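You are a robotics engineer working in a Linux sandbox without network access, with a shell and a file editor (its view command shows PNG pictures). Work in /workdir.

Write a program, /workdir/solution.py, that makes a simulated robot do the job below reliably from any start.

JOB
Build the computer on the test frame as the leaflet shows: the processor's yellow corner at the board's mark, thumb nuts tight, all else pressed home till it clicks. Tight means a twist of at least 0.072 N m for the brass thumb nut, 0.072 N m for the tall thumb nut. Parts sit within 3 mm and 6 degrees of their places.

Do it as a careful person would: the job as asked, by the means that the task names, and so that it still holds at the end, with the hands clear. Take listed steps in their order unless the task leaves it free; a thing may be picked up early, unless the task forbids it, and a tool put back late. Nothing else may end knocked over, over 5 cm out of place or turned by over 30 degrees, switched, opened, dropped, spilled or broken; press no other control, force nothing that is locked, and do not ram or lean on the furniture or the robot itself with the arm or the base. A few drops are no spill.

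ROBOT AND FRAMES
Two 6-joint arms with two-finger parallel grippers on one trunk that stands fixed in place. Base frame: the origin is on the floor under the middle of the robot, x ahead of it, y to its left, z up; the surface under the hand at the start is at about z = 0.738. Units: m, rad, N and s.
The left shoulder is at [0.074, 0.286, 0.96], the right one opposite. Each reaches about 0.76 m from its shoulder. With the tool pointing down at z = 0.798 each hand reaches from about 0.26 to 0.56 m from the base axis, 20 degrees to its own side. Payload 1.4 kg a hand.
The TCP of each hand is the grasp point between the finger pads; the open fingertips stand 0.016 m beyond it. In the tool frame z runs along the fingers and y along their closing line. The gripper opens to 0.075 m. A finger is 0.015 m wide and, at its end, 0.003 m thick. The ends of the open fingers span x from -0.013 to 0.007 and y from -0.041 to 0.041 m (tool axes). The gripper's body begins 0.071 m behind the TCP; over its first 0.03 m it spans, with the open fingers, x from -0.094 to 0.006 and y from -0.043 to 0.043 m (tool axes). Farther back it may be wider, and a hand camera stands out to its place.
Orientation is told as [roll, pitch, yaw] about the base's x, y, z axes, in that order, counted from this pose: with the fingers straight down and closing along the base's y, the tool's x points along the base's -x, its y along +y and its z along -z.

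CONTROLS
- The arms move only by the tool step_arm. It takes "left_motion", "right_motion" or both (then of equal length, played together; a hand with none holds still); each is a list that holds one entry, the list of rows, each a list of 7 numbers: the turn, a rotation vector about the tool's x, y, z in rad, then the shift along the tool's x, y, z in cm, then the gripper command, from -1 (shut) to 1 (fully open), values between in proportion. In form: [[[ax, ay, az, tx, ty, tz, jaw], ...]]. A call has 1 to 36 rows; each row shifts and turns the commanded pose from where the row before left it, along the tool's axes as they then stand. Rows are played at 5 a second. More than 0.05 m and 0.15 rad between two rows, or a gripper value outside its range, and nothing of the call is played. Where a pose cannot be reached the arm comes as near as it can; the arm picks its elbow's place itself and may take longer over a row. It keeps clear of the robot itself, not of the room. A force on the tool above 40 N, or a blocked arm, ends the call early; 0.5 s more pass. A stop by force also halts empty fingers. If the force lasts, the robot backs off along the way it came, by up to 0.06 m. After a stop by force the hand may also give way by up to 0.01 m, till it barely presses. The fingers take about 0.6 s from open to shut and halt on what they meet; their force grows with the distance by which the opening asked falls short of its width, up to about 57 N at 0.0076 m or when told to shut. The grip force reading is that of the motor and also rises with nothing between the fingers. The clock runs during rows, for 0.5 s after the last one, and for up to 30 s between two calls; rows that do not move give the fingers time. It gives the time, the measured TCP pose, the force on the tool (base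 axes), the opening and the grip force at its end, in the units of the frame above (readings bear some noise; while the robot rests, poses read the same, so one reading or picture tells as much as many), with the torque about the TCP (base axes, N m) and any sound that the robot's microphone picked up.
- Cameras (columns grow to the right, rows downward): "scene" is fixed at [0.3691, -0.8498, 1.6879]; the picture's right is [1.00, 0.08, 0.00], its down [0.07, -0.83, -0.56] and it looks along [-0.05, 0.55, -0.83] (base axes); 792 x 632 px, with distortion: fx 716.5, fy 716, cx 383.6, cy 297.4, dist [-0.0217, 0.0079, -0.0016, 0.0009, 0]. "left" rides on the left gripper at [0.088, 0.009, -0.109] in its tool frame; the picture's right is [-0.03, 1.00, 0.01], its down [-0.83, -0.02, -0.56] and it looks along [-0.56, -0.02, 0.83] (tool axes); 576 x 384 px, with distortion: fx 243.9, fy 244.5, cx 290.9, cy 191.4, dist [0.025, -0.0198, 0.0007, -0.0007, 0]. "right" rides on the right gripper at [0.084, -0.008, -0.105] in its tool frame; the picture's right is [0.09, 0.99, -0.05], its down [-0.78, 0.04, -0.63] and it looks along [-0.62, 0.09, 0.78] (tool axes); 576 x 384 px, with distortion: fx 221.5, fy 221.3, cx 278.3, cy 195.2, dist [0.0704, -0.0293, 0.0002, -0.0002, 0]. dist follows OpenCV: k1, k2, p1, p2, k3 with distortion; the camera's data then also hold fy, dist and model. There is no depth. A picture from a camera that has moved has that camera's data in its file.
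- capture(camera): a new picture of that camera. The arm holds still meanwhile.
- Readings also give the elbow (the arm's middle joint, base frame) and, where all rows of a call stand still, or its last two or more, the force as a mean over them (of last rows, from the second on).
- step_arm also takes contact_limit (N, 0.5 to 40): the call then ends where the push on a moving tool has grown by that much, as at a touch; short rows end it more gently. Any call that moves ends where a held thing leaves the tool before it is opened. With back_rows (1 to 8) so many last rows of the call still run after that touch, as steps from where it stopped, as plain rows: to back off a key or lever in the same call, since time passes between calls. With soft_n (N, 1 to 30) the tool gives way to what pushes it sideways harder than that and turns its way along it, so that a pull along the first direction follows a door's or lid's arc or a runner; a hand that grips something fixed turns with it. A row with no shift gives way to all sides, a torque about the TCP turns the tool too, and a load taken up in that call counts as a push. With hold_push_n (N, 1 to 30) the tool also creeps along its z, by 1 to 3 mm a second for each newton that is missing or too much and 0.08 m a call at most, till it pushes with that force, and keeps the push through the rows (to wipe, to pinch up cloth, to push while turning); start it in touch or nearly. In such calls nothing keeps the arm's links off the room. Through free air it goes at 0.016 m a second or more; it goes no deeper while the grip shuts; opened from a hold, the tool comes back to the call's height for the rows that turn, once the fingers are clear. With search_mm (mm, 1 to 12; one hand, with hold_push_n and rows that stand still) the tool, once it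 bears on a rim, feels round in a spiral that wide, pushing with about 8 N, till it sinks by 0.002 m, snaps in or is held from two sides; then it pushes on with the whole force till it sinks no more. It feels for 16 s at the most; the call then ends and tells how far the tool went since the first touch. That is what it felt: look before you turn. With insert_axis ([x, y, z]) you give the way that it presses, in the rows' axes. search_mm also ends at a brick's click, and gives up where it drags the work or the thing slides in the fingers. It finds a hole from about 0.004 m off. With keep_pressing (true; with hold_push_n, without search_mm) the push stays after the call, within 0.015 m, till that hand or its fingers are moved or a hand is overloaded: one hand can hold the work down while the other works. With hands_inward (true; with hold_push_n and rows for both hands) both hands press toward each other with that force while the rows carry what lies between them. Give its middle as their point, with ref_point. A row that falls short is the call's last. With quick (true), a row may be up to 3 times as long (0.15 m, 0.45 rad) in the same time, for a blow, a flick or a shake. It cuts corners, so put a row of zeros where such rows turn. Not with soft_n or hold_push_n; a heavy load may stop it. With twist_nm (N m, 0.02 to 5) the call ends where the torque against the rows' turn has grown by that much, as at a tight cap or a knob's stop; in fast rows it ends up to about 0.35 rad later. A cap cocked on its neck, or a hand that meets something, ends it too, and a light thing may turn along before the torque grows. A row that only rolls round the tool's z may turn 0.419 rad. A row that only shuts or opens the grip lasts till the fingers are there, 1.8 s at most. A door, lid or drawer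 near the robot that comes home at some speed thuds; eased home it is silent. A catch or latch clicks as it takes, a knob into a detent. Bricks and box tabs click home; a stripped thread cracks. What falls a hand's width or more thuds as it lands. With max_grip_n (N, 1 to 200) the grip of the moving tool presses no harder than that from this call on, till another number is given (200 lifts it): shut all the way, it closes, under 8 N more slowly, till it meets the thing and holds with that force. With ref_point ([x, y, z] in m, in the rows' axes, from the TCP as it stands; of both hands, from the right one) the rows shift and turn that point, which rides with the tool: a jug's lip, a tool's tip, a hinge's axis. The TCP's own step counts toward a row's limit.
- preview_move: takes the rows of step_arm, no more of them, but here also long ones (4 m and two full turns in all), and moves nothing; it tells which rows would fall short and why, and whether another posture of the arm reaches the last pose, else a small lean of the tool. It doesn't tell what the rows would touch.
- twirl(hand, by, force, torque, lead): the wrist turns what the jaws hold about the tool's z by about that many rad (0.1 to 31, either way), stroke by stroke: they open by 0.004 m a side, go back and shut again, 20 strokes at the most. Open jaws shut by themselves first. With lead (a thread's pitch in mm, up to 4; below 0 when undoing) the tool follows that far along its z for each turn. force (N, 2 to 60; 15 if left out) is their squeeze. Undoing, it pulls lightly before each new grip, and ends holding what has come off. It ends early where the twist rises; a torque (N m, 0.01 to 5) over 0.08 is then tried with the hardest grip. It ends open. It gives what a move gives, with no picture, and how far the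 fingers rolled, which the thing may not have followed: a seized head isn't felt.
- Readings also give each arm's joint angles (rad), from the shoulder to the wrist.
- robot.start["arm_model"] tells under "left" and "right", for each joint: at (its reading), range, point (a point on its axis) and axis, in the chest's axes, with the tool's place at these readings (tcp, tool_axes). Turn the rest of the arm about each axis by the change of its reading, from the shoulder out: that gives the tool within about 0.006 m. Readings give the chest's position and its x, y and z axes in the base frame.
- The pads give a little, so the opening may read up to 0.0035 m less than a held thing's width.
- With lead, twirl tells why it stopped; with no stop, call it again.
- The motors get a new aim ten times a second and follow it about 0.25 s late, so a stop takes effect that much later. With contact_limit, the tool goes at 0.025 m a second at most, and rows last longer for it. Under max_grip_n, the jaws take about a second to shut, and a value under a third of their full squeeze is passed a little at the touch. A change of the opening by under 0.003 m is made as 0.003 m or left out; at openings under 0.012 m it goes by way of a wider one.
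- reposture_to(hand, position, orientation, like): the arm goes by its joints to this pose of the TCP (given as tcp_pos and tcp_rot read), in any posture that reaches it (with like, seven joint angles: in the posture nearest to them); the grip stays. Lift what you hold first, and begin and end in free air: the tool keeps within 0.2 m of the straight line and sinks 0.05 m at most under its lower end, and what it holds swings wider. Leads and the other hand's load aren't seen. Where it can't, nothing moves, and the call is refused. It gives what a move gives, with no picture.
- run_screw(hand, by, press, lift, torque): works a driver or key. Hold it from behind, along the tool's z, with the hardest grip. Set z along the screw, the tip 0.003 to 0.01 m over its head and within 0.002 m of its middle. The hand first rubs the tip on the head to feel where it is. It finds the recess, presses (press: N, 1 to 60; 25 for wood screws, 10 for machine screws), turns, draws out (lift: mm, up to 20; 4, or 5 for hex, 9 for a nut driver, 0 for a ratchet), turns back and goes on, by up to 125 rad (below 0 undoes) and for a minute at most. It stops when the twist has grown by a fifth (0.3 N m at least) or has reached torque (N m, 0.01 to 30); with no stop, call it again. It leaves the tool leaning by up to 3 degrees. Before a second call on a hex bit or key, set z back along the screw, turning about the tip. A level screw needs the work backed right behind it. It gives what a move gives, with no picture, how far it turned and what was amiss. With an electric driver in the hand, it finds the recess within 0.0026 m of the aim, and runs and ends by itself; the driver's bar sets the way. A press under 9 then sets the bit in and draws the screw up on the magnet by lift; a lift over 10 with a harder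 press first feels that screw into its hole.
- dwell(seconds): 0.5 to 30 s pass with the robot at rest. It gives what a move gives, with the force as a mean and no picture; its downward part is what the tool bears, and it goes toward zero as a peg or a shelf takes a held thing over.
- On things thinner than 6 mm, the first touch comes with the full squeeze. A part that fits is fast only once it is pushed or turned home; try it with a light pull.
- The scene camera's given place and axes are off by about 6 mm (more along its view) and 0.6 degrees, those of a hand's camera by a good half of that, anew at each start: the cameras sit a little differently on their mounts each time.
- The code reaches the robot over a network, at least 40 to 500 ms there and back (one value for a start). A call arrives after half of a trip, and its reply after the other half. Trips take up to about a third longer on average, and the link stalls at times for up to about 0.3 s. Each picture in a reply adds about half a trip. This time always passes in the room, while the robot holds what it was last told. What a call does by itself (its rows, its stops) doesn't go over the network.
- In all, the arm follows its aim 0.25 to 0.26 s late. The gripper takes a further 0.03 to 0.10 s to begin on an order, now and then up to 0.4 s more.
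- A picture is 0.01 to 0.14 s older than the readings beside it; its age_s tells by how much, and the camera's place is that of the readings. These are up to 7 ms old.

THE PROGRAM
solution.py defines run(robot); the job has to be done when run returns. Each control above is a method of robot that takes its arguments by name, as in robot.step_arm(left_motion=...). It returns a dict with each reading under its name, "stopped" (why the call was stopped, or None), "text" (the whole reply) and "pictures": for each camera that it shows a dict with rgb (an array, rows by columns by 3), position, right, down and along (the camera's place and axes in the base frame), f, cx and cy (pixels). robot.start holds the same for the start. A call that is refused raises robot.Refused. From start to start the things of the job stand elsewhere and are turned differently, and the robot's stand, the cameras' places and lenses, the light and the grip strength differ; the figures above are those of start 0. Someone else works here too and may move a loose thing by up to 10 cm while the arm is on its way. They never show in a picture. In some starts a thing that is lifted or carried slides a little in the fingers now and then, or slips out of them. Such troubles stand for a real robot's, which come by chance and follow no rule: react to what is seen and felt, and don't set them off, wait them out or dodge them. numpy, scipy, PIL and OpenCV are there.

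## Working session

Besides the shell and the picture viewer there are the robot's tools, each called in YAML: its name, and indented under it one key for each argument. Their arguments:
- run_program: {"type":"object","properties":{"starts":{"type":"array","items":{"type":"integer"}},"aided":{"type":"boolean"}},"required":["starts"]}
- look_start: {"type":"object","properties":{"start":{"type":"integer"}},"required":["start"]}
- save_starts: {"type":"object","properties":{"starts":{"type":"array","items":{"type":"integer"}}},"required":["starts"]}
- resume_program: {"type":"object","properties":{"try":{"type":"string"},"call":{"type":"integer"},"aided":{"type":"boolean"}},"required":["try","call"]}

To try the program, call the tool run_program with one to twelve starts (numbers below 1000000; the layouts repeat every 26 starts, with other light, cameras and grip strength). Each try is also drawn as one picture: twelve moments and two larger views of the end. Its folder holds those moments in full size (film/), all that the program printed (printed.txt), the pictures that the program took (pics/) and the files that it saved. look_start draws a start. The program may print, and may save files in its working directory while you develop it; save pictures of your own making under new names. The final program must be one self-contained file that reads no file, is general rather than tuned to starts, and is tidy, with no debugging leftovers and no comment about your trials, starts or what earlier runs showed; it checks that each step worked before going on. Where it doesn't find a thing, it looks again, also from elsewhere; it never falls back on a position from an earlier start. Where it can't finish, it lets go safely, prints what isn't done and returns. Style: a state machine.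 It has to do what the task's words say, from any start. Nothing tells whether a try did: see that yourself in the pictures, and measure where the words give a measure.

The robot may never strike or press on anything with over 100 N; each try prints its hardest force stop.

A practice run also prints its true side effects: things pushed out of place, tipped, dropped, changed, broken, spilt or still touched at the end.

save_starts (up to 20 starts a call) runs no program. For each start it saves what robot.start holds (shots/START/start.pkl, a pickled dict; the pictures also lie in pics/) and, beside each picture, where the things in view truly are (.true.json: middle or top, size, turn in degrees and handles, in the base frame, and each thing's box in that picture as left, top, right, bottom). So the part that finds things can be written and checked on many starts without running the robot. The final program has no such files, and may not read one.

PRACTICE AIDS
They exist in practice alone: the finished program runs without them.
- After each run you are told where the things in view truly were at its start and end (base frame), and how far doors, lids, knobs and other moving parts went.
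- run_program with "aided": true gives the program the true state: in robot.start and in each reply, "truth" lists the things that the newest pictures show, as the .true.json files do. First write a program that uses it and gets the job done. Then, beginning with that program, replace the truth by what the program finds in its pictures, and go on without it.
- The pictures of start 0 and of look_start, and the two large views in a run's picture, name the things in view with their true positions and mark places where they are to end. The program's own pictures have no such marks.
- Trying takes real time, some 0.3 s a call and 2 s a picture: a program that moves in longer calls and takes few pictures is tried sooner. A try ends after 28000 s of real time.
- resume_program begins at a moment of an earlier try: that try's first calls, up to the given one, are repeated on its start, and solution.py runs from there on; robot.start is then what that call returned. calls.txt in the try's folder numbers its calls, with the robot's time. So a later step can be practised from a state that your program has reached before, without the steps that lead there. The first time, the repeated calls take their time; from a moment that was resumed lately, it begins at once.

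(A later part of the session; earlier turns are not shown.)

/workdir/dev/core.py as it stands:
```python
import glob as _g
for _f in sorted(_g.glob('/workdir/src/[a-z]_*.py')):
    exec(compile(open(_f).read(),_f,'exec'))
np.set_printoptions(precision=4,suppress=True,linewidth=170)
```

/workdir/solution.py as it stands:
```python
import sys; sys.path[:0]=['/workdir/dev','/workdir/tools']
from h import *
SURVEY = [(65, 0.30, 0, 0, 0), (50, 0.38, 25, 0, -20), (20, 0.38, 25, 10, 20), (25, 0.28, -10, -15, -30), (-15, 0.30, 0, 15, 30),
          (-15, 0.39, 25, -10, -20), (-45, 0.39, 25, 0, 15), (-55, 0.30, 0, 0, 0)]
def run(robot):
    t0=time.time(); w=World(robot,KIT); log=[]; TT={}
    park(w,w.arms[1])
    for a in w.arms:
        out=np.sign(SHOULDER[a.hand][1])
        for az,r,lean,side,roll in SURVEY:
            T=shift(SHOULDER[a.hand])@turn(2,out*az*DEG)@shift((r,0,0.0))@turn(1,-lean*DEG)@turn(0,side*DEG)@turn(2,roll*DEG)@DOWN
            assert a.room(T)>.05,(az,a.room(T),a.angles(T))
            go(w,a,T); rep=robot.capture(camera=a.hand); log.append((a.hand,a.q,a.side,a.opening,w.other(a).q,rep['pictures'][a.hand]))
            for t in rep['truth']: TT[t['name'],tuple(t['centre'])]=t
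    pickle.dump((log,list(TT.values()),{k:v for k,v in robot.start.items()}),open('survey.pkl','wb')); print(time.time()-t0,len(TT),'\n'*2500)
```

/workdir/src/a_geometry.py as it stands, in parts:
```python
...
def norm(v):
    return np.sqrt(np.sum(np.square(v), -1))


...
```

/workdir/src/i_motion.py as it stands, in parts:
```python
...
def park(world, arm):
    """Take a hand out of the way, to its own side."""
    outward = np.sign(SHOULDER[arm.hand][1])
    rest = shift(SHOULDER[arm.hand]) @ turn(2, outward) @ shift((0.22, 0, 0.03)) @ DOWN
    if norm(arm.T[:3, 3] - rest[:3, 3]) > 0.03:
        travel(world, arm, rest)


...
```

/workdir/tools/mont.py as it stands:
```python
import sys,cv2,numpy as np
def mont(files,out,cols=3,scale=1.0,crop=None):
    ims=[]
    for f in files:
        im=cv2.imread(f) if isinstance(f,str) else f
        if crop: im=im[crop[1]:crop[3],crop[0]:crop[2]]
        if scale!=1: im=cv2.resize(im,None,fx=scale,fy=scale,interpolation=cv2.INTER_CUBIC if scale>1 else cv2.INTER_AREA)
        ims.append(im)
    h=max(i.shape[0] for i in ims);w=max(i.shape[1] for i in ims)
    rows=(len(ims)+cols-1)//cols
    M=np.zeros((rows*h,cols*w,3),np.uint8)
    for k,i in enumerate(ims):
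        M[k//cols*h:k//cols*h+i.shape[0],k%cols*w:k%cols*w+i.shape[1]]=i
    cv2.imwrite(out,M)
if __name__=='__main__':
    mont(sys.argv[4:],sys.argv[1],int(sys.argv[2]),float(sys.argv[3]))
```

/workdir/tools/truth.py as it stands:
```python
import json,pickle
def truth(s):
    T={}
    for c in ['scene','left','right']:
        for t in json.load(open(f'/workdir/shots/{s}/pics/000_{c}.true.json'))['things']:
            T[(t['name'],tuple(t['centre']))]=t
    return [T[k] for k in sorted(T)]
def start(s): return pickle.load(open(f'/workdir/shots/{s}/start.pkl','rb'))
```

run_program:
  starts: [100,101,102,103]
  aided: true

```text
start 100: the program ran to its end; ended at 67 s after 36 calls; force stops 0; side effects: none; picture: runs/023_start100/film.png
truly, at the start (base frame, m): test frame middle [0.553, 0.124, 0.761], turned -90.0 degrees; mainboard middle [0.579, 0.4, 0.758], turned 104.0 degrees; processor middle [0.36, 0.073, 0.756], turned 121.0 degrees; heat sink middle [0.509, -0.067, 0.761], turned -73.0 degrees; brass thumb nut middle [0.518, 0.253, 0.75], turned 159.0 degrees; brass thumb nut middle [0.529, -0.311, 0.75], turned -9.0 degrees; brass thumb nut middle [0.324, 0.305, 0.75], turned 137.0 degrees; brass thumb nut middle [0.349, 0.333, 0.75], turned 23.0 degrees; storage module middle [0.366, -0.076, 0.751], turned -86.0 degrees; tall thumb nut middle [0.376, 0.155, 0.75], turned -42.0 degrees; tall thumb nut middle [0.544, -0.167, 0.75], turned -113.0 degrees; cooling fan middle [0.484, -0.227, 0.751], turned -116.0 degrees; fan guard middle [0.615, -0.397, 0.748], turned 169.0 degrees; memory module middle [0.633, -0.174, 0.763], turned 101.0 degrees; memory module middle [0.662, -0.168, 0.763], turned -79.0 degrees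; network card middle [0.354, -0.216, 0.748], turned 152.0 degrees
truly, at the end (base frame, m): test frame middle [0.553, 0.124, 0.761], turned -90.0 degrees; mainboard middle [0.579, 0.4, 0.758], turned 104.0 degrees; processor middle [0.36, 0.073, 0.756], turned 121.0 degrees; heat sink middle [0.509, -0.067, 0.761], turned -73.0 degrees; brass thumb nut middle [0.518, 0.253, 0.75], turned 159.0 degrees; brass thumb nut middle [0.529, -0.311, 0.75], turned -9.0 degrees; brass thumb nut middle [0.324, 0.305, 0.75], turned 137.0 degrees; brass thumb nut middle [0.349, 0.333, 0.75], turned 23.0 degrees; storage module middle [0.366, -0.076, 0.751], turned -86.0 degrees; tall thumb nut middle [0.376, 0.155, 0.75], turned -42.0 degrees; tall thumb nut middle [0.544, -0.167, 0.75], turned -113.0 degrees; cooling fan middle [0.484, -0.227, 0.751], turned -116.0 degrees; fan guard middle [0.615, -0.397, 0.748], turned 169.0 degrees; memory module middle [0.633, -0.174, 0.763], turned 101.0 degrees; memory module middle [0.662, -0.168, 0.763], turned -79.0 degrees; network card middle [0.354, -0.216, 0.748], turned 152.0 degrees

start 101: the program ran to its end; ended at 71 s after 36 calls; force stops 0; side effects: none; picture: runs/023_start101/film.png
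truly, at the start (base frame, m): test frame middle [0.469, 0.077, 0.752], turned -2.0 degrees; mainboard middle [0.554, 0.351, 0.75], turned 7.0 degrees; processor middle [0.398, -0.119, 0.748], turned 99.0 degrees; heat sink middle [0.715, -0.247, 0.752], turned 69.0 degrees; brass thumb nut middle [0.338, 0.227, 0.74], turned 171.0 degrees; brass thumb nut middle [0.403, 0.423, 0.74], turned -65.0 degrees; brass thumb nut middle [0.342, -0.202, 0.74], turned 95.0 degrees; brass thumb nut middle [0.513, 0.463, 0.74], turned -157.0 degrees; storage module middle [0.41, -0.397, 0.741], turned 39.0 degrees; tall thumb nut middle [0.404, -0.252, 0.74], turned 62.0 degrees; tall thumb nut middle [0.363, 0.347, 0.74], turned -6.0 degrees; cooling fan middle [0.31, -0.298, 0.741], turned -76.0 degrees; fan guard middle [0.429, -0.326, 0.739], turned 144.0 degrees; memory module middle [0.553, -0.212, 0.754], turned 79.0 degrees; memory module middle [0.605, -0.218, 0.754], turned -113.0 degrees; network card middle [0.496, -0.064, 0.739], turned -23.0 degrees
truly, at the end (base frame, m): test frame middle [0.469, 0.077, 0.752], turned -2.0 degrees; mainboard middle [0.554, 0.351, 0.75], turned 7.0 degrees; processor middle [0.398, -0.119, 0.748], turned 99.0 degrees; heat sink middle [0.715, -0.247, 0.752], turned 69.0 degrees; brass thumb nut middle [0.338, 0.227, 0.74], turned 171.0 degrees; brass thumb nut middle [0.403, 0.423, 0.74], turned -65.0 degrees; brass thumb nut middle [0.342, -0.202, 0.74], turned 95.0 degrees; brass thumb nut middle [0.513, 0.463, 0.74], turned -157.0 degrees; storage module middle [0.41, -0.397, 0.741], turned 39.0 degrees; tall thumb nut middle [0.404, -0.252, 0.74], turned 62.0 degrees; tall thumb nut middle [0.363, 0.347, 0.74], turned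 -6.0 degrees; cooling fan middle [0.31, -0.298, 0.741], turned -76.0 degrees; fan guard middle [0.429, -0.326, 0.739], turned 144.0 degrees; memory module middle [0.553, -0.212, 0.754], turned 79.0 degrees; memory module middle [0.605, -0.218, 0.754], turned -113.0 degrees; network card middle [0.496, -0.064, 0.739], turned -23.0 degrees

start 102: the program ran to its end; ended at 57 s after 36 calls; force stops 0; side effects: none; picture: runs/023_start102/film.png
truly, at the start (base frame, m): test frame middle [0.51, 0.221, 0.761], turned -101.0 degrees; mainboard middle [0.637, 0.489, 0.759], turned -148.0 degrees; processor middle [0.374, -0.007, 0.757], turned -95.0 degrees; heat sink middle [0.637, -0.291, 0.761], turned 128.0 degrees; brass thumb nut middle [0.568, 0.342, 0.75], turned -77.0 degrees; brass thumb nut middle [0.302, -0.278, 0.75], turned 124.0 degrees; brass thumb nut middle [0.469, 0.426, 0.75], turned 45.0 degrees; brass thumb nut middle [0.472, 0.511, 0.75], turned -40.0 degrees; storage module middle [0.374, -0.155, 0.751], turned 157.0 degrees; tall thumb nut middle [0.305, 0.035, 0.75], turned -31.0 degrees; tall thumb nut middle [0.436, 0.494, 0.75], turned 160.0 degrees; cooling fan middle [0.319, -0.11, 0.751], turned 60.0 degrees; fan guard middle [0.441, -0.218, 0.749], turned -96.0 degrees; memory module middle [0.549, -0.098, 0.763], turned 88.0 degrees; memory module middle [0.579, -0.099, 0.763], turned 88.0 degrees; network card middle [0.45, 0.064, 0.749], turned -106.0 degrees
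truly, at the end (base frame, m): test frame middle [0.51, 0.221, 0.761], turned -101.0 degrees; mainboard middle [0.637, 0.489, 0.759], turned -148.0 degrees; processor middle [0.374, -0.007, 0.757], turned -95.0 degrees; heat sink middle [0.637, -0.291, 0.761], turned 128.0 degrees; brass thumb nut middle [0.568, 0.342, 0.75], turned -77.0 degrees; brass thumb nut middle [0.302, -0.278, 0.75], turned 124.0 degrees; brass thumb nut middle [0.469, 0.426, 0.75], turned 45.0 degrees; brass thumb nut middle [0.472, 0.511, 0.75], turned -40.0 degrees; storage module middle [0.374, -0.155, 0.751], turned 157.0 degrees; tall thumb nut middle [0.305, 0.035, 0.75], turned -31.0 degrees; tall thumb nut middle [0.436, 0.494, 0.75], turned 160.0 degrees; cooling fan middle [0.319, -0.11, 0.751], turned 60.0 degrees; fan guard middle [0.441, -0.218, 0.749], turned -96.0 degrees; memory module middle [0.549, -0.098, 0.763], turned 88.0 degrees; memory module middle [0.579, -0.099, 0.763], turned 88.0 degrees; network card middle [0.45, 0.064, 0.749], turned -106.0 degrees

start 103: the program ran to its end; ended at 56 s after 36 calls; force stops 0; side effects: none; picture: runs/023_start103/film.png
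truly, at the start (base frame, m): test frame middle [0.565, 0.275, 0.766], turned 7.0 degrees; mainboard middle [0.584, 0.509, 0.764], turned 129.0 degrees; processor middle [0.343, -0.004, 0.762], turned -68.0 degrees; heat sink middle [0.603, -0.278, 0.766], turned -25.0 degrees; brass thumb nut middle [0.393, 0.379, 0.755], turned 166.0 degrees; brass thumb nut middle [0.431, 0.399, 0.755], turned -93.0 degrees; brass thumb nut middle [0.505, -0.109, 0.755], turned 107.0 degrees; brass thumb nut middle [0.404, 0.571, 0.755], turned -44.0 degrees; storage module middle [0.358, 0.278, 0.756], turned -21.0 degrees; tall thumb nut middle [0.363, -0.112, 0.755], turned 103.0 degrees; tall thumb nut middle [0.437, 0.504, 0.755], turned 42.0 degrees; cooling fan middle [0.757, -0.165, 0.756], turned 25.0 degrees; fan guard middle [0.439, -0.188, 0.753], turned -81.0 degrees; memory module middle [0.501, -0.002, 0.768], turned 103.0 degrees; memory module middle [0.555, 0.014, 0.768], turned -76.0 degrees; network card middle [0.644, 0.093, 0.753], turned 111.0 degrees
truly, at the end (base frame, m): test frame middle [0.565, 0.275, 0.766], turned 7.0 degrees; mainboard middle [0.584, 0.509, 0.764], turned 129.0 degrees; processor middle [0.343, -0.004, 0.762], turned -68.0 degrees; heat sink middle [0.603, -0.278, 0.766], turned -25.0 degrees; brass thumb nut middle [0.393, 0.379, 0.755], turned 166.0 degrees; brass thumb nut middle [0.431, 0.399, 0.755], turned -93.0 degrees; brass thumb nut middle [0.505, -0.109, 0.755], turned 107.0 degrees; brass thumb nut middle [0.404, 0.571, 0.755], turned -44.0 degrees; storage module middle [0.358, 0.278, 0.756], turned -21.0 degrees; tall thumb nut middle [0.363, -0.112, 0.755], turned 103.0 degrees; tall thumb nut middle [0.437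, 0.504, 0.755], turned 42.0 degrees; cooling fan middle [0.757, -0.165, 0.756], turned 25.0 degrees; fan guard middle [0.439, -0.188, 0.753], turned -81.0 degrees; memory module middle [0.501, -0.002, 0.768], turned 103.0 degrees; memory module middle [0.555, 0.014, 0.768], turned -76.0 degrees; network card middle [0.644, 0.093, 0.753], turned 111.0 degrees
```

```bash
cd /workdir; for d in runs/023*; do grep -v '^$' $d/printed.txt; stat -c '%y' $d/survey.pkl; done; python - <<'P'
import sys,pickle; sys.path.insert(0,'tools')
from mont import *
log,TT,st=pickle.load(open('runs/023_start101/survey.pkl','rb'))
mont([l[-1]['rgb'][:,:,::-1] for l in log],'v/a.png',4,.62)
P
```

```text
35.05649423599243 16 
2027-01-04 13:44:57.095050911 +0000
36.20585060119629 17 
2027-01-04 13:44:57.103050912 +0000
30.905315160751343 16 
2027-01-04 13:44:48.283050540 +0000
30.43284296989441 16 
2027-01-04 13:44:59.427051010 +0000
```

View /workdir/v/a.png

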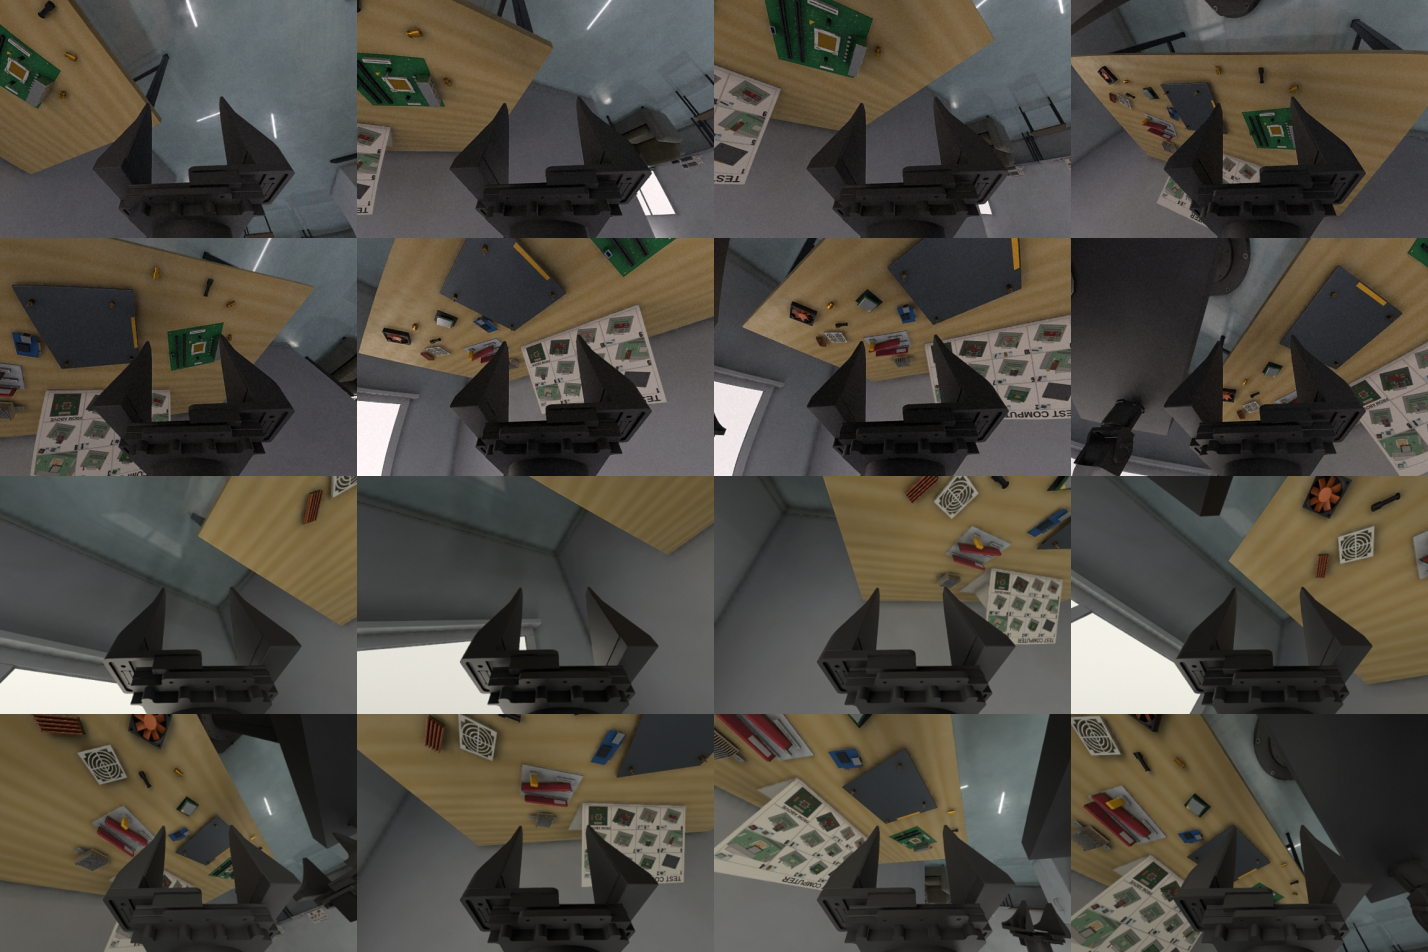

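```bash
cd /workdir && python - <<'P'
import sys; sys.path[:0]=['dev','tools']
from core import *
from truth import truth,start
for s in range(26):
    o=[]
    for t in truth(s):
        d=min(norm(np.array(t['centre'][:2])-SHOULDER[h][:2]) for h in SHOULDER)
        if d<.22 or t['centre'][0]<.22 or d>.63: o.append(f"{t['name'][:7]}({t['centre'][0]:.2f},{t['centre'][1]:.2f})r{d:.2f}")
    if o: print(s,*o)
P
python - <<'P'
s=open('/workdir/solution.py').read()
a=s.index('SURVEY'); b=s.index('def run')
s=s[:a]+'''SURVEY = [(55, 0.28, -20, 0, 0), (38, 0.40, 8, 0, -20), (10, 0.40, 12, 10, 20), (15, 0.33, -12, -12, -30),
          (-20, 0.28, -20, 12, 25), (-15, 0.40, 10, -10, -20), (-42, 0.40, 8, 0, 15), (-45, 0.35, -10, 0, 0)]
'''+s[b:]
s=s.replace("    park(w,w.arms[1])","    for a in w.arms: a.jaws=.004\n    park(w,w.arms[1])")
open('/workdir/solution.py','w').write(s)
P
python dev/mock.py 0 | grep -v '^$'
```

```text
1 network(0.73,-0.25)r0.67
2 brass t(0.22,-0.08)r0.27 brass t(0.68,0.41)r0.63 mainboa(0.76,0.15)r0.72 storage(0.26,-0.26)r0.20
3 heat si(0.76,-0.36)r0.71
5 brass t(0.19,-0.37)r0.15 process(0.23,-0.31)r0.17 storage(0.11,-0.47)r0.18
6 brass t(0.21,-0.32)r0.16 tall th(0.25,-0.33)r0.19
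7 cooling(0.76,-0.24)r0.70
9 fan gua(0.69,-0.41)r0.64
10 brass t(0.22,0.57)r0.31 fan gua(0.65,-0.03)r0.65
11 brass t(0.26,-0.32)r0.20
12 memory (0.69,-0.18)r0.65 memory (0.72,-0.17)r0.68
13 fan gua(0.68,-0.15)r0.63
14 process(0.71,-0.23)r0.65
17 storage(0.20,-0.35)r0.15
18 cooling(0.74,-0.15)r0.69
20 memory (0.68,-0.13)r0.65 network(0.76,-0.18)r0.71
21 cooling(0.69,-0.22)r0.63 network(0.26,0.24)r0.21
23 heat si(0.71,-0.25)r0.66
25 cooling(0.76,-0.17)r0.71Traceback (most recent call last):
  File "/workdir/dev/mock.py", line 28, in <module>
    import solution; solution.run(Mock(int(sys.argv[1])))
                     ~~~~~~~~~~~~^^^^^^^^^^^^^^^^^^^^^^^^
  File "/workdir/solution.py", line 13, in run
    assert a.room(T)>.05,(az,a.room(T),a.angles(T))
           ^^^^^^^^^^^^^
AssertionError: (55, np.float64(-0.07282544921692699), array([ 0.9599,  0.5233, -0.2121,  0.0378, -0.    ,  0.    ]))
```

```bash
cd /workdir && sed -i 's/(55, 0.28, -20, 0, 0)/(55, 0.24, -10, 0, 0)/; s/(-20, 0.28, -20, 12, 25)/(-20, 0.25, -10, 12, 25)/; s/(15, 0.33, -12/(15, 0.32, -8/; s/shift((r,0,0.0))/shift((r,0,-0.01))/' solution.py && python dev/mock.py 0 | grep -v '^$'; rm -rf runs/023*/pics
```

```text
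Traceback (most recent call last):
  File "/workdir/dev/mock.py", line 28, in <module>
    import solution; solution.run(Mock(int(sys.argv[1])))
                     ~~~~~~~~~~~~^^^^^^^^^^^^^^^^^^^^^^^^
  File "/workdir/solution.py", line 13, in run
    assert a.room(T)>.05,(az,a.room(T),a.angles(T))
           ^^^^^^^^^^^^^
AssertionError: (-45, np.float64(-0.01456749218682915), array([-0.7854,  0.6658, -0.4709, -0.0204, -0.    , -0.    ]))
```

run_program:
  starts: [106,109,114,116,118,124,127,129,107,121]
  aided: true

```text
start 106: the program crashed; ended at 23 s after 17 calls; force stops 0; side effects: none; picture: runs/024_start106/film.png
truly, at the start (base frame, m): test frame middle [0.52, 0.021, 0.766], turned -130.0 degrees; mainboard middle [0.762, 0.15, 0.763], turned -146.0 degrees; processor middle [0.325, -0.021, 0.761], turned 23.0 degrees; heat sink middle [0.364, -0.109, 0.766], turned -158.0 degrees; brass thumb nut middle [0.262, -0.037, 0.754], turned 102.0 degrees; brass thumb nut middle [0.61, 0.299, 0.754], turned 89.0 degrees; brass thumb nut middle [0.683, 0.411, 0.754], turned -108.0 degrees; brass thumb nut middle [0.217, -0.08, 0.754], turned -12.0 degrees; storage module middle [0.259, -0.257, 0.755], turned -172.0 degrees; tall thumb nut middle [0.575, 0.229, 0.754], turned 173.0 degrees; tall thumb nut middle [0.657, 0.285, 0.754], turned 46.0 degrees; cooling fan middle [0.26, -0.434, 0.755], turned 12.0 degrees; fan guard middle [0.319, -0.189, 0.753], turned -26.0 degrees; memory module middle [0.46, -0.205, 0.768], turned -143.0 degrees; memory module middle [0.48, -0.232, 0.768], turned 37.0 degrees; network card middle [0.408, -0.372, 0.753], turned -143.0 degrees
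truly, at the end (base frame, m): test frame middle [0.52, 0.021, 0.766], turned -130.0 degrees; mainboard middle [0.762, 0.15, 0.763], turned -146.0 degrees; processor middle [0.325, -0.021, 0.761], turned 23.0 degrees; heat sink middle [0.364, -0.109, 0.766], turned -158.0 degrees; brass thumb nut middle [0.262, -0.037, 0.754], turned 102.0 degrees; brass thumb nut middle [0.61, 0.299, 0.754], turned 89.0 degrees; brass thumb nut middle [0.683, 0.411, 0.754], turned -108.0 degrees; brass thumb nut middle [0.217, -0.08, 0.754], turned -12.0 degrees; storage module middle [0.259, -0.257, 0.755], turned -172.0 degrees; tall thumb nut middle [0.575, 0.229, 0.754], turned 173.0 degrees; tall thumb nut middle [0.657, 0.285, 0.754], turned 46.0 degrees; cooling fan middle [0.26, -0.434, 0.755], turned 12.0 degrees; fan guard middle [0.319, -0.189, 0.753], turned -26.0 degrees; memory module middle [0.46, -0.205, 0.768], turned -143.0 degrees; memory module middle [0.48, -0.232, 0.768], turned 37.0 degrees; network card middle [0.408, -0.372, 0.753], turned -143.0 degrees
Traceback (most recent call last):
  File "solution.py", line 13, in run
    assert a.room(T)>.05,(az,a.room(T),a.angles(T))
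           ^^^^^^^^^^^^^
AssertionError: (-45, np.float64(-0.01456749218682915), array([-0.7854,  0.6658, -0.4709, -0.0204, -0.    , -0.    ]))

start 109: the program crashed; ended at 24 s after 17 calls; force stops 0; side effects: none; picture: runs/024_start109/film.png
truly, at the start (base frame, m): test frame middle [0.476, -0.232, 0.749], turned -119.0 degrees; mainboard middle [0.616, -0.018, 0.747], turned -137.0 degrees; processor middle [0.231, -0.306, 0.745], turned -134.0 degrees; heat sink middle [0.333, -0.639, 0.749], turned 153.0 degrees; brass thumb nut middle [0.19, -0.366, 0.738], turned 71.0 degrees; brass thumb nut middle [0.448, 0.066, 0.738], turned 2.0 degrees; brass thumb nut middle [0.452, 0.132, 0.738], turned -129.0 degrees; brass thumb nut middle [0.619, 0.129, 0.738], turned 99.0 degrees; tall thumb nut middle [0.274, -0.477, 0.738], turned 110.0 degrees; tall thumb nut middle [0.394, 0.037, 0.738], turned -141.0 degrees; cooling fan middle [0.324, -0.155, 0.739], turned 18.0 degrees; fan guard middle [0.296, -0.411, 0.737], turned 156.0 degrees; memory module middle [0.397, -0.446, 0.751], turned 65.0 degrees; memory module middle [0.425, -0.459, 0.751], turned 65.0 degrees; network card middle [0.523, -0.517, 0.736], turned -57.0 degrees; yellow boot stick middle [0.348, -0.456, 0.756], turned -108.0 degrees
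truly, at the end (base frame, m): test frame middle [0.476, -0.232, 0.749], turned -119.0 degrees; mainboard middle [0.616, -0.018, 0.747], turned -137.0 degrees; processor middle [0.231, -0.306, 0.745], turned -134.0 degrees; heat sink middle [0.333, -0.639, 0.749], turned 153.0 degrees; brass thumb nut middle [0.19, -0.366, 0.738], turned 71.0 degrees; brass thumb nut middle [0.448, 0.066, 0.738], turned 2.0 degrees; brass thumb nut middle [0.452, 0.132, 0.738], turned -129.0 degrees; brass thumb nut middle [0.619, 0.129, 0.738], turned 99.0 degrees; storage module middle [0.106, -0.472, 0.739], turned 75.0 degrees; tall thumb nut middle [0.274, -0.477, 0.738], turned 110.0 degrees; tall thumb nut middle [0.394, 0.037, 0.738], turned -141.0 degrees; cooling fan middle [0.324, -0.155, 0.739], turned 18.0 degrees; fan guard middle [0.296, -0.411, 0.737], turned 156.0 degrees; memory module middle [0.397, -0.446, 0.751], turned 65.0 degrees; memory module middle [0.425, -0.459, 0.751], turned 65.0 degrees; network card middle [0.523, -0.517, 0.736], turned -57.0 degrees
Traceback (most recent call last):
  File "solution.py", line 13, in run
    assert a.room(T)>.05,(az,a.room(T),a.angles(T))
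           ^^^^^^^^^^^^^
AssertionError: (-45, np.float64(-0.01456749218682915), array([-0.7854,  0.6658, -0.4709, -0.0204, -0.    , -0.    ]))

start 114: the program crashed; ended at 24 s after 17 calls; force stops 0; side effects: none; picture: runs/024_start114/film.png
truly, at the start (base frame, m): test frame middle [0.472, 0.342, 0.762], turned 45.0 degrees; mainboard middle [0.506, 0.641, 0.76], turned -138.0 degrees; processor middle [0.414, 0.04, 0.758], turned 82.0 degrees; heat sink middle [0.509, 0.095, 0.762], turned -73.0 degrees; brass thumb nut middle [0.314, 0.278, 0.751], turned 69.0 degrees; brass thumb nut middle [0.425, -0.05, 0.751], turned -158.0 degrees; brass thumb nut middle [0.308, 0.511, 0.751], turned -122.0 degrees; brass thumb nut middle [0.218, 0.567, 0.751], turned 43.0 degrees; storage module middle [0.477, -0.145, 0.752], turned -82.0 degrees; tall thumb nut middle [0.341, 0.541, 0.751], turned -166.0 degrees; tall thumb nut middle [0.531, -0.05, 0.751], turned -64.0 degrees; cooling fan middle [0.583, -0.157, 0.752], turned 0.0 degrees; fan guard middle [0.648, -0.031, 0.75], turned 47.0 degrees; memory module middle [0.617, 0.141, 0.764], turned 104.0 degrees; memory module middle [0.647, 0.148, 0.764], turned 104.0 degrees; network card middle [0.381, 0.131, 0.75], turned 166.0 degrees
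truly, at the end (base frame, m): test frame middle [0.472, 0.342, 0.762], turned 45.0 degrees; mainboard middle [0.506, 0.641, 0.76], turned -138.0 degrees; processor middle [0.414, 0.04, 0.758], turned 82.0 degrees; heat sink middle [0.509, 0.095, 0.762], turned -73.0 degrees; brass thumb nut middle [0.425, -0.05, 0.751], turned -158.0 degrees; storage module middle [0.477, -0.145, 0.752], turned -82.0 degrees; tall thumb nut middle [0.531, -0.05, 0.751], turned -64.0 degrees; cooling fan middle [0.583, -0.157, 0.752], turned 0.0 degrees; fan guard middle [0.648, -0.031, 0.75], turned 47.0 degrees; memory module middle [0.617, 0.141, 0.764], turned 104.0 degrees; memory module middle [0.647, 0.148, 0.764], turned 104.0 degrees; network card middle [0.381, 0.131, 0.75], turned 166.0 degrees; yellow boot stick middle [0.601, 0.11, 0.77], turned 123.0 degrees; chip carrier middle [0.417, 0.038, 0.75], turned -69.0 degrees; slotted stand middle [0.613, 0.14, 0.751], turned -76.0 degrees
Traceback (most recent call last):
  File "solution.py", line 13, in run
    assert a.room(T)>.05,(az,a.room(T),a.angles(T))
           ^^^^^^^^^^^^^
AssertionError: (-45, np.float64(-0.01456749218682915), array([-0.7854,  0.6658, -0.4709, -0.0204, -0.    , -0.    ]))

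start 116: the program crashed; ended at 28 s after 17 calls; force stops 0; side effects: none; picture: runs/024_start116/film.png
truly, at the start (base frame, m): test frame middle [0.558, -0.025, 0.767], turned -71.0 degrees; mainboard middle [0.61, 0.262, 0.764], turned 70.0 degrees; processor middle [0.449, -0.245, 0.763], turned -120.0 degrees; heat sink middle [0.541, -0.234, 0.766], turned -79.0 degrees; brass thumb nut middle [0.398, 0.174, 0.756], turned 160.0 degrees; brass thumb nut middle [0.388, 0.243, 0.756], turned 157.0 degrees; brass thumb nut middle [0.375, -0.273, 0.756], turned -178.0 degrees; brass thumb nut middle [0.391, 0.334, 0.756], turned -103.0 degrees; storage module middle [0.665, -0.454, 0.757], turned -95.0 degrees; tall thumb nut middle [0.445, 0.244, 0.756], turned -178.0 degrees; tall thumb nut middle [0.348, -0.437, 0.755], turned -176.0 degrees; cooling fan middle [0.574, -0.374, 0.757], turned -157.0 degrees; fan guard middle [0.685, -0.352, 0.754], turned 3.0 degrees; memory module middle [0.695, -0.182, 0.769], turned 104.0 degrees; memory module middle [0.725, -0.175, 0.769], turned 104.0 degrees; network card middle [0.441, -0.443, 0.754], turned -30.0 degrees
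truly, at the end (base frame, m): test frame middle [0.558, -0.025, 0.767], turned -71.0 degrees; mainboard middle [0.61, 0.262, 0.764], turned 70.0 degrees; processor middle [0.449, -0.245, 0.763], turned -120.0 degrees; heat sink middle [0.541, -0.234, 0.766], turned -79.0 degrees; brass thumb nut middle [0.398, 0.174, 0.756], turned 160.0 degrees; brass thumb nut middle [0.388, 0.243, 0.756], turned 157.0 degrees; brass thumb nut middle [0.375, -0.273, 0.756], turned -178.0 degrees; brass thumb nut middle [0.391, 0.334, 0.756], turned -103.0 degrees; storage module middle [0.665, -0.454, 0.757], turned -95.0 degrees; tall thumb nut middle [0.445, 0.244, 0.756], turned -178.0 degrees; tall thumb nut middle [0.348, -0.437, 0.755], turned -176.0 degrees; cooling fan middle [0.574, -0.374, 0.757], turned -157.0 degrees; fan guard middle [0.685, -0.352, 0.754], turned 3.0 degrees; memory module middle [0.695, -0.182, 0.769], turned 104.0 degrees; memory module middle [0.725, -0.175, 0.769], turned 104.0 degrees; network card middle [0.441, -0.443, 0.754], turned -30.0 degrees
Traceback (most recent call last):
  File "solution.py", line 13, in run
    assert a.room(T)>.05,(az,a.room(T),a.angles(T))
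           ^^^^^^^^^^^^^
AssertionError: (-45, np.float64(-0.01456749218682915), array([-0.7854,  0.6658, -0.4709, -0.0204, -0.    , -0.    ]))

start 118: the program crashed; ended at 24 s after 17 calls; force stops 0; side effects: none; picture: runs/024_start118/film.png
truly, at the start (base frame, m): test frame middle [0.53, 0.086, 0.767], turned -75.0 degrees; mainboard middle [0.57, 0.368, 0.764], turned 72.0 degrees; processor middle [0.707, -0.233, 0.762], turned -59.0 degrees; heat sink middle [0.454, -0.216, 0.766], turned -85.0 degrees; brass thumb nut middle [0.417, 0.37, 0.756], turned -21.0 degrees; brass thumb nut middle [0.425, -0.332, 0.756], turned -122.0 degrees; brass thumb nut middle [0.405, -0.401, 0.756], turned -76.0 degrees; brass thumb nut middle [0.417, 0.26, 0.756], turned -82.0 degrees; storage module middle [0.38, -0.213, 0.756], turned 42.0 degrees; tall thumb nut middle [0.397, 0.035, 0.755], turned -126.0 degrees; tall thumb nut middle [0.395, 0.307, 0.755], turned 41.0 degrees; cooling fan middle [0.427, -0.103, 0.756], turned 49.0 degrees; fan guard middle [0.56, -0.439, 0.754], turned 168.0 degrees; memory module middle [0.573, -0.126, 0.769], turned 79.0 degrees; memory module middle [0.61, -0.145, 0.769], turned -96.0 degrees; network card middle [0.531, -0.311, 0.754], turned -30.0 degrees
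truly, at the end (base frame, m): test frame middle [0.53, 0.086, 0.767], turned -75.0 degrees; mainboard middle [0.57, 0.368, 0.764], turned 72.0 degrees; processor middle [0.707, -0.233, 0.762], turned -59.0 degrees; heat sink middle [0.454, -0.216, 0.766], turned -85.0 degrees; brass thumb nut middle [0.417, 0.37, 0.756], turned -21.0 degrees; brass thumb nut middle [0.425, -0.332, 0.756], turned -122.0 degrees; brass thumb nut middle [0.405, -0.401, 0.756], turned -76.0 degrees; brass thumb nut middle [0.417, 0.26, 0.756], turned -82.0 degrees; storage module middle [0.38, -0.213, 0.756], turned 42.0 degrees; tall thumb nut middle [0.397, 0.035, 0.755], turned -126.0 degrees; tall thumb nut middle [0.395, 0.307, 0.755], turned 41.0 degrees; cooling fan middle [0.427, -0.103, 0.756], turned 49.0 degrees; fan guard middle [0.56, -0.439, 0.754], turned 168.0 degrees; memory module middle [0.573, -0.126, 0.769], turned 79.0 degrees; memory module middle [0.61, -0.145, 0.769], turned -96.0 degrees; network card middle [0.531, -0.311, 0.754], turned -30.0 degrees
Traceback (most recent call last):
  File "solution.py", line 13, in run
    assert a.room(T)>.05,(az,a.room(T),a.angles(T))
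           ^^^^^^^^^^^^^
AssertionError: (-45, np.float64(-0.01456749218682915), array([-0.7854,  0.6658, -0.4709, -0.0204, -0.    , -0.    ]))

start 124: the program crashed; ended at 27 s after 17 calls; force stops 0; side effects: none; picture: runs/024_start124/film.png
truly, at the start (base frame, m): test frame middle [0.542, 0.063, 0.757], turned -71.0 degrees; mainboard middle [0.601, 0.475, 0.755], turned 53.0 degrees; processor middle [0.432, -0.152, 0.753], turned 75.0 degrees; heat sink middle [0.521, -0.136, 0.757], turned -81.0 degrees; brass thumb nut middle [0.586, -0.26, 0.746], turned -139.0 degrees; brass thumb nut middle [0.454, 0.283, 0.746], turned -147.0 degrees; brass thumb nut middle [0.517, 0.226, 0.746], turned 90.0 degrees; brass thumb nut middle [0.425, 0.311, 0.746], turned 20.0 degrees; storage module middle [0.468, 0.193, 0.747], turned -58.0 degrees; tall thumb nut middle [0.424, -0.051, 0.746], turned -86.0 degrees; tall thumb nut middle [0.414, -0.267, 0.746], turned -150.0 degrees; cooling fan middle [0.537, -0.331, 0.747], turned -151.0 degrees; fan guard middle [0.623, -0.36, 0.745], turned 61.0 degrees; memory module middle [0.654, -0.129, 0.759], turned 80.0 degrees; memory module middle [0.684, -0.134, 0.759], turned 80.0 degrees; network card middle [0.76, -0.178, 0.745], turned -45.0 degrees
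truly, at the end (base frame, m): test frame middle [0.542, 0.063, 0.757], turned -71.0 degrees; mainboard middle [0.601, 0.475, 0.755], turned 53.0 degrees; processor middle [0.432, -0.152, 0.753], turned 75.0 degrees; heat sink middle [0.521, -0.136, 0.757], turned -81.0 degrees; brass thumb nut middle [0.586, -0.26, 0.746], turned -139.0 degrees; brass thumb nut middle [0.454, 0.283, 0.746], turned -147.0 degrees; brass thumb nut middle [0.517, 0.226, 0.746], turned 90.0 degrees; brass thumb nut middle [0.425, 0.311, 0.746], turned 20.0 degrees; storage module middle [0.468, 0.193, 0.747], turned -58.0 degrees; tall thumb nut middle [0.424, -0.051, 0.746], turned -86.0 degrees; tall thumb nut middle [0.414, -0.267, 0.746], turned -150.0 degrees; cooling fan middle [0.537, -0.331, 0.747], turned -151.0 degrees; fan guard middle [0.623, -0.36, 0.745], turned 61.0 degrees; memory module middle [0.654, -0.129, 0.759], turned 80.0 degrees; memory module middle [0.684, -0.134, 0.759], turned 80.0 degrees; network card middle [0.76, -0.178, 0.745], turned -45.0 degrees
Traceback (most recent call last):
  File "solution.py", line 13, in run
    assert a.room(T)>.05,(az,a.room(T),a.angles(T))
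           ^^^^^^^^^^^^^
AssertionError: (-45, np.float64(-0.01456749218682915), array([-0.7854,  0.6658, -0.4709, -0.0204, -0.    , -0.    ]))

start 127: the program crashed; ended at 23 s after 17 calls; force stops 0; side effects: none; picture: runs/024_start127/film.png
truly, at the start (base frame, m): test frame middle [0.469, 0.077, 0.752], turned -2.0 degrees; mainboard middle [0.554, 0.351, 0.75], turned 7.0 degrees; processor middle [0.398, -0.119, 0.748], turned 99.0 degrees; heat sink middle [0.715, -0.247, 0.752], turned 69.0 degrees; brass thumb nut middle [0.338, 0.227, 0.74], turned 171.0 degrees; brass thumb nut middle [0.403, 0.423, 0.74], turned -65.0 degrees; brass thumb nut middle [0.342, -0.202, 0.74], turned 95.0 degrees; brass thumb nut middle [0.513, 0.463, 0.74], turned -157.0 degrees; storage module middle [0.41, -0.397, 0.741], turned 39.0 degrees; tall thumb nut middle [0.404, -0.252, 0.74], turned 62.0 degrees; tall thumb nut middle [0.363, 0.347, 0.74], turned -6.0 degrees; cooling fan middle [0.31, -0.298, 0.741], turned -76.0 degrees; fan guard middle [0.429, -0.326, 0.739], turned 144.0 degrees; memory module middle [0.553, -0.212, 0.754], turned 79.0 degrees; memory module middle [0.605, -0.218, 0.754], turned -113.0 degrees; network card middle [0.496, -0.064, 0.739], turned -23.0 degrees
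truly, at the end (base frame, m): test frame middle [0.469, 0.077, 0.752], turned -2.0 degrees; mainboard middle [0.554, 0.351, 0.75], turned 7.0 degrees; processor middle [0.398, -0.119, 0.748], turned 99.0 degrees; heat sink middle [0.715, -0.247, 0.752], turned 69.0 degrees; brass thumb nut middle [0.338, 0.227, 0.74], turned 171.0 degrees; brass thumb nut middle [0.403, 0.423, 0.74], turned -65.0 degrees; brass thumb nut middle [0.342, -0.202, 0.74], turned 95.0 degrees; brass thumb nut middle [0.513, 0.463, 0.74], turned -157.0 degrees; storage module middle [0.41, -0.397, 0.741], turned 39.0 degrees; tall thumb nut middle [0.404, -0.252, 0.74], turned 62.0 degrees; tall thumb nut middle [0.363, 0.347, 0.74], turned -6.0 degrees; cooling fan middle [0.31, -0.298, 0.741], turned -76.0 degrees; fan guard middle [0.429, -0.326, 0.739], turned 144.0 degrees; memory module middle [0.553, -0.212, 0.754], turned 79.0 degrees; memory module middle [0.605, -0.218, 0.754], turned -113.0 degrees; network card middle [0.496, -0.064, 0.739], turned -23.0 degrees
Traceback (most recent call last):
  File "solution.py", line 13, in run
    assert a.room(T)>.05,(az,a.room(T),a.angles(T))
           ^^^^^^^^^^^^^
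AssertionError: (-45, np.float64(-0.01456749218682915), array([-0.7854,  0.6658, -0.4709, -0.0204, -0.    , -0.    ]))

start 129: the program crashed; ended at 26 s after 17 calls; force stops 0; side effects: none; picture: runs/024_start129/film.png
truly, at the start (base frame, m): test frame middle [0.565, 0.275, 0.766], turned 7.0 degrees; mainboard middle [0.584, 0.509, 0.764], turned 129.0 degrees; processor middle [0.343, -0.004, 0.762], turned -68.0 degrees; heat sink middle [0.603, -0.278, 0.766], turned -25.0 degrees; brass thumb nut middle [0.393, 0.379, 0.755], turned 166.0 degrees; brass thumb nut middle [0.431, 0.399, 0.755], turned -93.0 degrees; brass thumb nut middle [0.505, -0.109, 0.755], turned 107.0 degrees; brass thumb nut middle [0.404, 0.571, 0.755], turned -44.0 degrees; storage module middle [0.358, 0.278, 0.756], turned -21.0 degrees; tall thumb nut middle [0.363, -0.112, 0.755], turned 103.0 degrees; tall thumb nut middle [0.437, 0.504, 0.755], turned 42.0 degrees; cooling fan middle [0.757, -0.165, 0.756], turned 25.0 degrees; fan guard middle [0.439, -0.188, 0.753], turned -81.0 degrees; memory module middle [0.501, -0.002, 0.768], turned 103.0 degrees; memory module middle [0.555, 0.014, 0.768], turned -76.0 degrees; network card middle [0.644, 0.093, 0.753], turned 111.0 degrees
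truly, at the end (base frame, m): test frame middle [0.565, 0.275, 0.766], turned 7.0 degrees; mainboard middle [0.584, 0.509, 0.764], turned 129.0 degrees; processor middle [0.343, -0.004, 0.762], turned -68.0 degrees; heat sink middle [0.603, -0.278, 0.766], turned -25.0 degrees; brass thumb nut middle [0.393, 0.379, 0.755], turned 166.0 degrees; brass thumb nut middle [0.431, 0.399, 0.755], turned -93.0 degrees; brass thumb nut middle [0.505, -0.109, 0.755], turned 107.0 degrees; brass thumb nut middle [0.404, 0.571, 0.755], turned -44.0 degrees; storage module middle [0.358, 0.278, 0.756], turned -21.0 degrees; tall thumb nut middle [0.363, -0.112, 0.755], turned 103.0 degrees; tall thumb nut middle [0.437, 0.504, 0.755], turned 42.0 degrees; cooling fan middle [0.757, -0.165, 0.756], turned 25.0 degrees; fan guard middle [0.439, -0.188, 0.753], turned -81.0 degrees; memory module middle [0.501, -0.002, 0.768], turned 103.0 degrees; memory module middle [0.555, 0.014, 0.768], turned -76.0 degrees; network card middle [0.644, 0.093, 0.753], turned 111.0 degrees
Traceback (most recent call last):
  File "solution.py", line 13, in run
    assert a.room(T)>.05,(az,a.room(T),a.angles(T))
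           ^^^^^^^^^^^^^
AssertionError: (-45, np.float64(-0.01456749218682915), array([-0.7854,  0.6658, -0.4709, -0.0204, -0.    , -0.    ]))

start 107: the program crashed; ended at 26 s after 17 calls; force stops 0; side effects: none; picture: runs/024_start107/film.png
truly, at the start (base frame, m): test frame middle [0.502, 0.044, 0.754], turned 158.0 degrees; mainboard middle [0.642, 0.385, 0.752], turned -113.0 degrees; processor middle [0.353, -0.167, 0.749], turned 110.0 degrees; heat sink middle [0.764, -0.36, 0.754], turned -78.0 degrees; brass thumb nut middle [0.358, 0.151, 0.743], turned 48.0 degrees; brass thumb nut middle [0.32, 0.167, 0.743], turned 1.0 degrees; brass thumb nut middle [0.459, 0.271, 0.743], turned 85.0 degrees; brass thumb nut middle [0.45, 0.342, 0.743], turned 13.0 degrees; storage module middle [0.435, -0.187, 0.744], turned 176.0 degrees; tall thumb nut middle [0.554, -0.312, 0.743], turned -165.0 degrees; tall thumb nut middle [0.366, -0.342, 0.743], turned 61.0 degrees; cooling fan middle [0.511, -0.391, 0.744], turned 4.0 degrees; fan guard middle [0.41, -0.462, 0.742], turned 41.0 degrees; memory module middle [0.568, -0.198, 0.756], turned 82.0 degrees; memory module middle [0.6, -0.203, 0.756], turned 82.0 degrees; network card middle [0.358, -0.258, 0.742], turned 119.0 degrees
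truly, at the end (base frame, m): test frame middle [0.502, 0.044, 0.754], turned 158.0 degrees; mainboard middle [0.642, 0.385, 0.752], turned -113.0 degrees; processor middle [0.353, -0.167, 0.749], turned 110.0 degrees; heat sink middle [0.764, -0.36, 0.754], turned -78.0 degrees; brass thumb nut middle [0.358, 0.151, 0.743], turned 48.0 degrees; brass thumb nut middle [0.32, 0.167, 0.743], turned 1.0 degrees; brass thumb nut middle [0.459, 0.271, 0.743], turned 85.0 degrees; brass thumb nut middle [0.45, 0.342, 0.743], turned 13.0 degrees; storage module middle [0.435, -0.187, 0.744], turned 176.0 degrees; tall thumb nut middle [0.554, -0.312, 0.743], turned -165.0 degrees; tall thumb nut middle [0.366, -0.342, 0.743], turned 61.0 degrees; cooling fan middle [0.511, -0.391, 0.744], turned 4.0 degrees; fan guard middle [0.41, -0.462, 0.742], turned 41.0 degrees; memory module middle [0.568, -0.198, 0.756], turned 82.0 degrees; memory module middle [0.6, -0.203, 0.756], turned 82.0 degrees; network card middle [0.358, -0.258, 0.742], turned 119.0 degrees
Traceback (most recent call last):
  File "solution.py", line 13, in run
    assert a.room(T)>.05,(az,a.room(T),a.angles(T))
           ^^^^^^^^^^^^^
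AssertionError: (-45, np.float64(-0.01456749218682915), array([-0.7854,  0.6658, -0.4709, -0.0204, -0.    , -0.    ]))

start 121: the program crashed; ended at 28 s after 17 calls; force stops 0; side effects: none; picture: runs/024_start121/film.png
truly, at the start (base frame, m): test frame middle [0.523, 0.054, 0.763], turned -2.0 degrees; mainboard middle [0.571, 0.297, 0.761], turned 81.0 degrees; processor middle [0.316, -0.068, 0.759], turned 72.0 degrees; heat sink middle [0.593, -0.337, 0.763], turned -79.0 degrees; brass thumb nut middle [0.447, 0.284, 0.752], turned -62.0 degrees; brass thumb nut middle [0.472, 0.387, 0.752], turned -34.0 degrees; brass thumb nut middle [0.414, 0.428, 0.752], turned -36.0 degrees; brass thumb nut middle [0.589, 0.459, 0.752], turned 100.0 degrees; storage module middle [0.198, -0.355, 0.753], turned -114.0 degrees; tall thumb nut middle [0.278, -0.146, 0.752], turned -68.0 degrees; tall thumb nut middle [0.357, -0.253, 0.752], turned -67.0 degrees; cooling fan middle [0.335, -0.33, 0.753], turned 32.0 degrees; fan guard middle [0.39, -0.122, 0.75], turned -84.0 degrees; memory module middle [0.491, -0.184, 0.765], turned -109.0 degrees; memory module middle [0.522, -0.195, 0.765], turned 71.0 degrees; network card middle [0.312, 0.042, 0.75], turned 88.0 degrees
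truly, at the end (base frame, m): test frame middle [0.523, 0.054, 0.763], turned -2.0 degrees; mainboard middle [0.571, 0.297, 0.761], turned 81.0 degrees; processor middle [0.316, -0.068, 0.759], turned 72.0 degrees; heat sink middle [0.593, -0.337, 0.763], turned -79.0 degrees; brass thumb nut middle [0.447, 0.284, 0.752], turned -62.0 degrees; brass thumb nut middle [0.472, 0.387, 0.752], turned -34.0 degrees; brass thumb nut middle [0.414, 0.428, 0.752], turned -36.0 degrees; brass thumb nut middle [0.589, 0.459, 0.752], turned 100.0 degrees; storage module middle [0.198, -0.355, 0.753], turned -114.0 degrees; tall thumb nut middle [0.278, -0.146, 0.752], turned -68.0 degrees; tall thumb nut middle [0.357, -0.253, 0.752], turned -67.0 degrees; cooling fan middle [0.335, -0.33, 0.753], turned 32.0 degrees; fan guard middle [0.39, -0.122, 0.75], turned -84.0 degrees; memory module middle [0.491, -0.184, 0.765], turned -109.0 degrees; memory module middle [0.522, -0.195, 0.765], turned 71.0 degrees; network card middle [0.312, 0.042, 0.75], turned 88.0 degrees
Traceback (most recent call last):
  File "solution.py", line 13, in run
    assert a.room(T)>.05,(az,a.room(T),a.angles(T))
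           ^^^^^^^^^^^^^
AssertionError: (-45, np.float64(-0.01456749218682915), array([-0.7854,  0.6658, -0.4709, -0.0204, -0.    , -0.    ]))
```

```bash
cd /workdir && sed -i 's/(-45, 0.35, -10, 0, 0)/(-45, 0.33, -5, 0, 0)/' solution.py && python dev/mock.py 0 | grep -v '^$'; rm -rf runs/024*
```

```text
0.12937521934509277 0 
```

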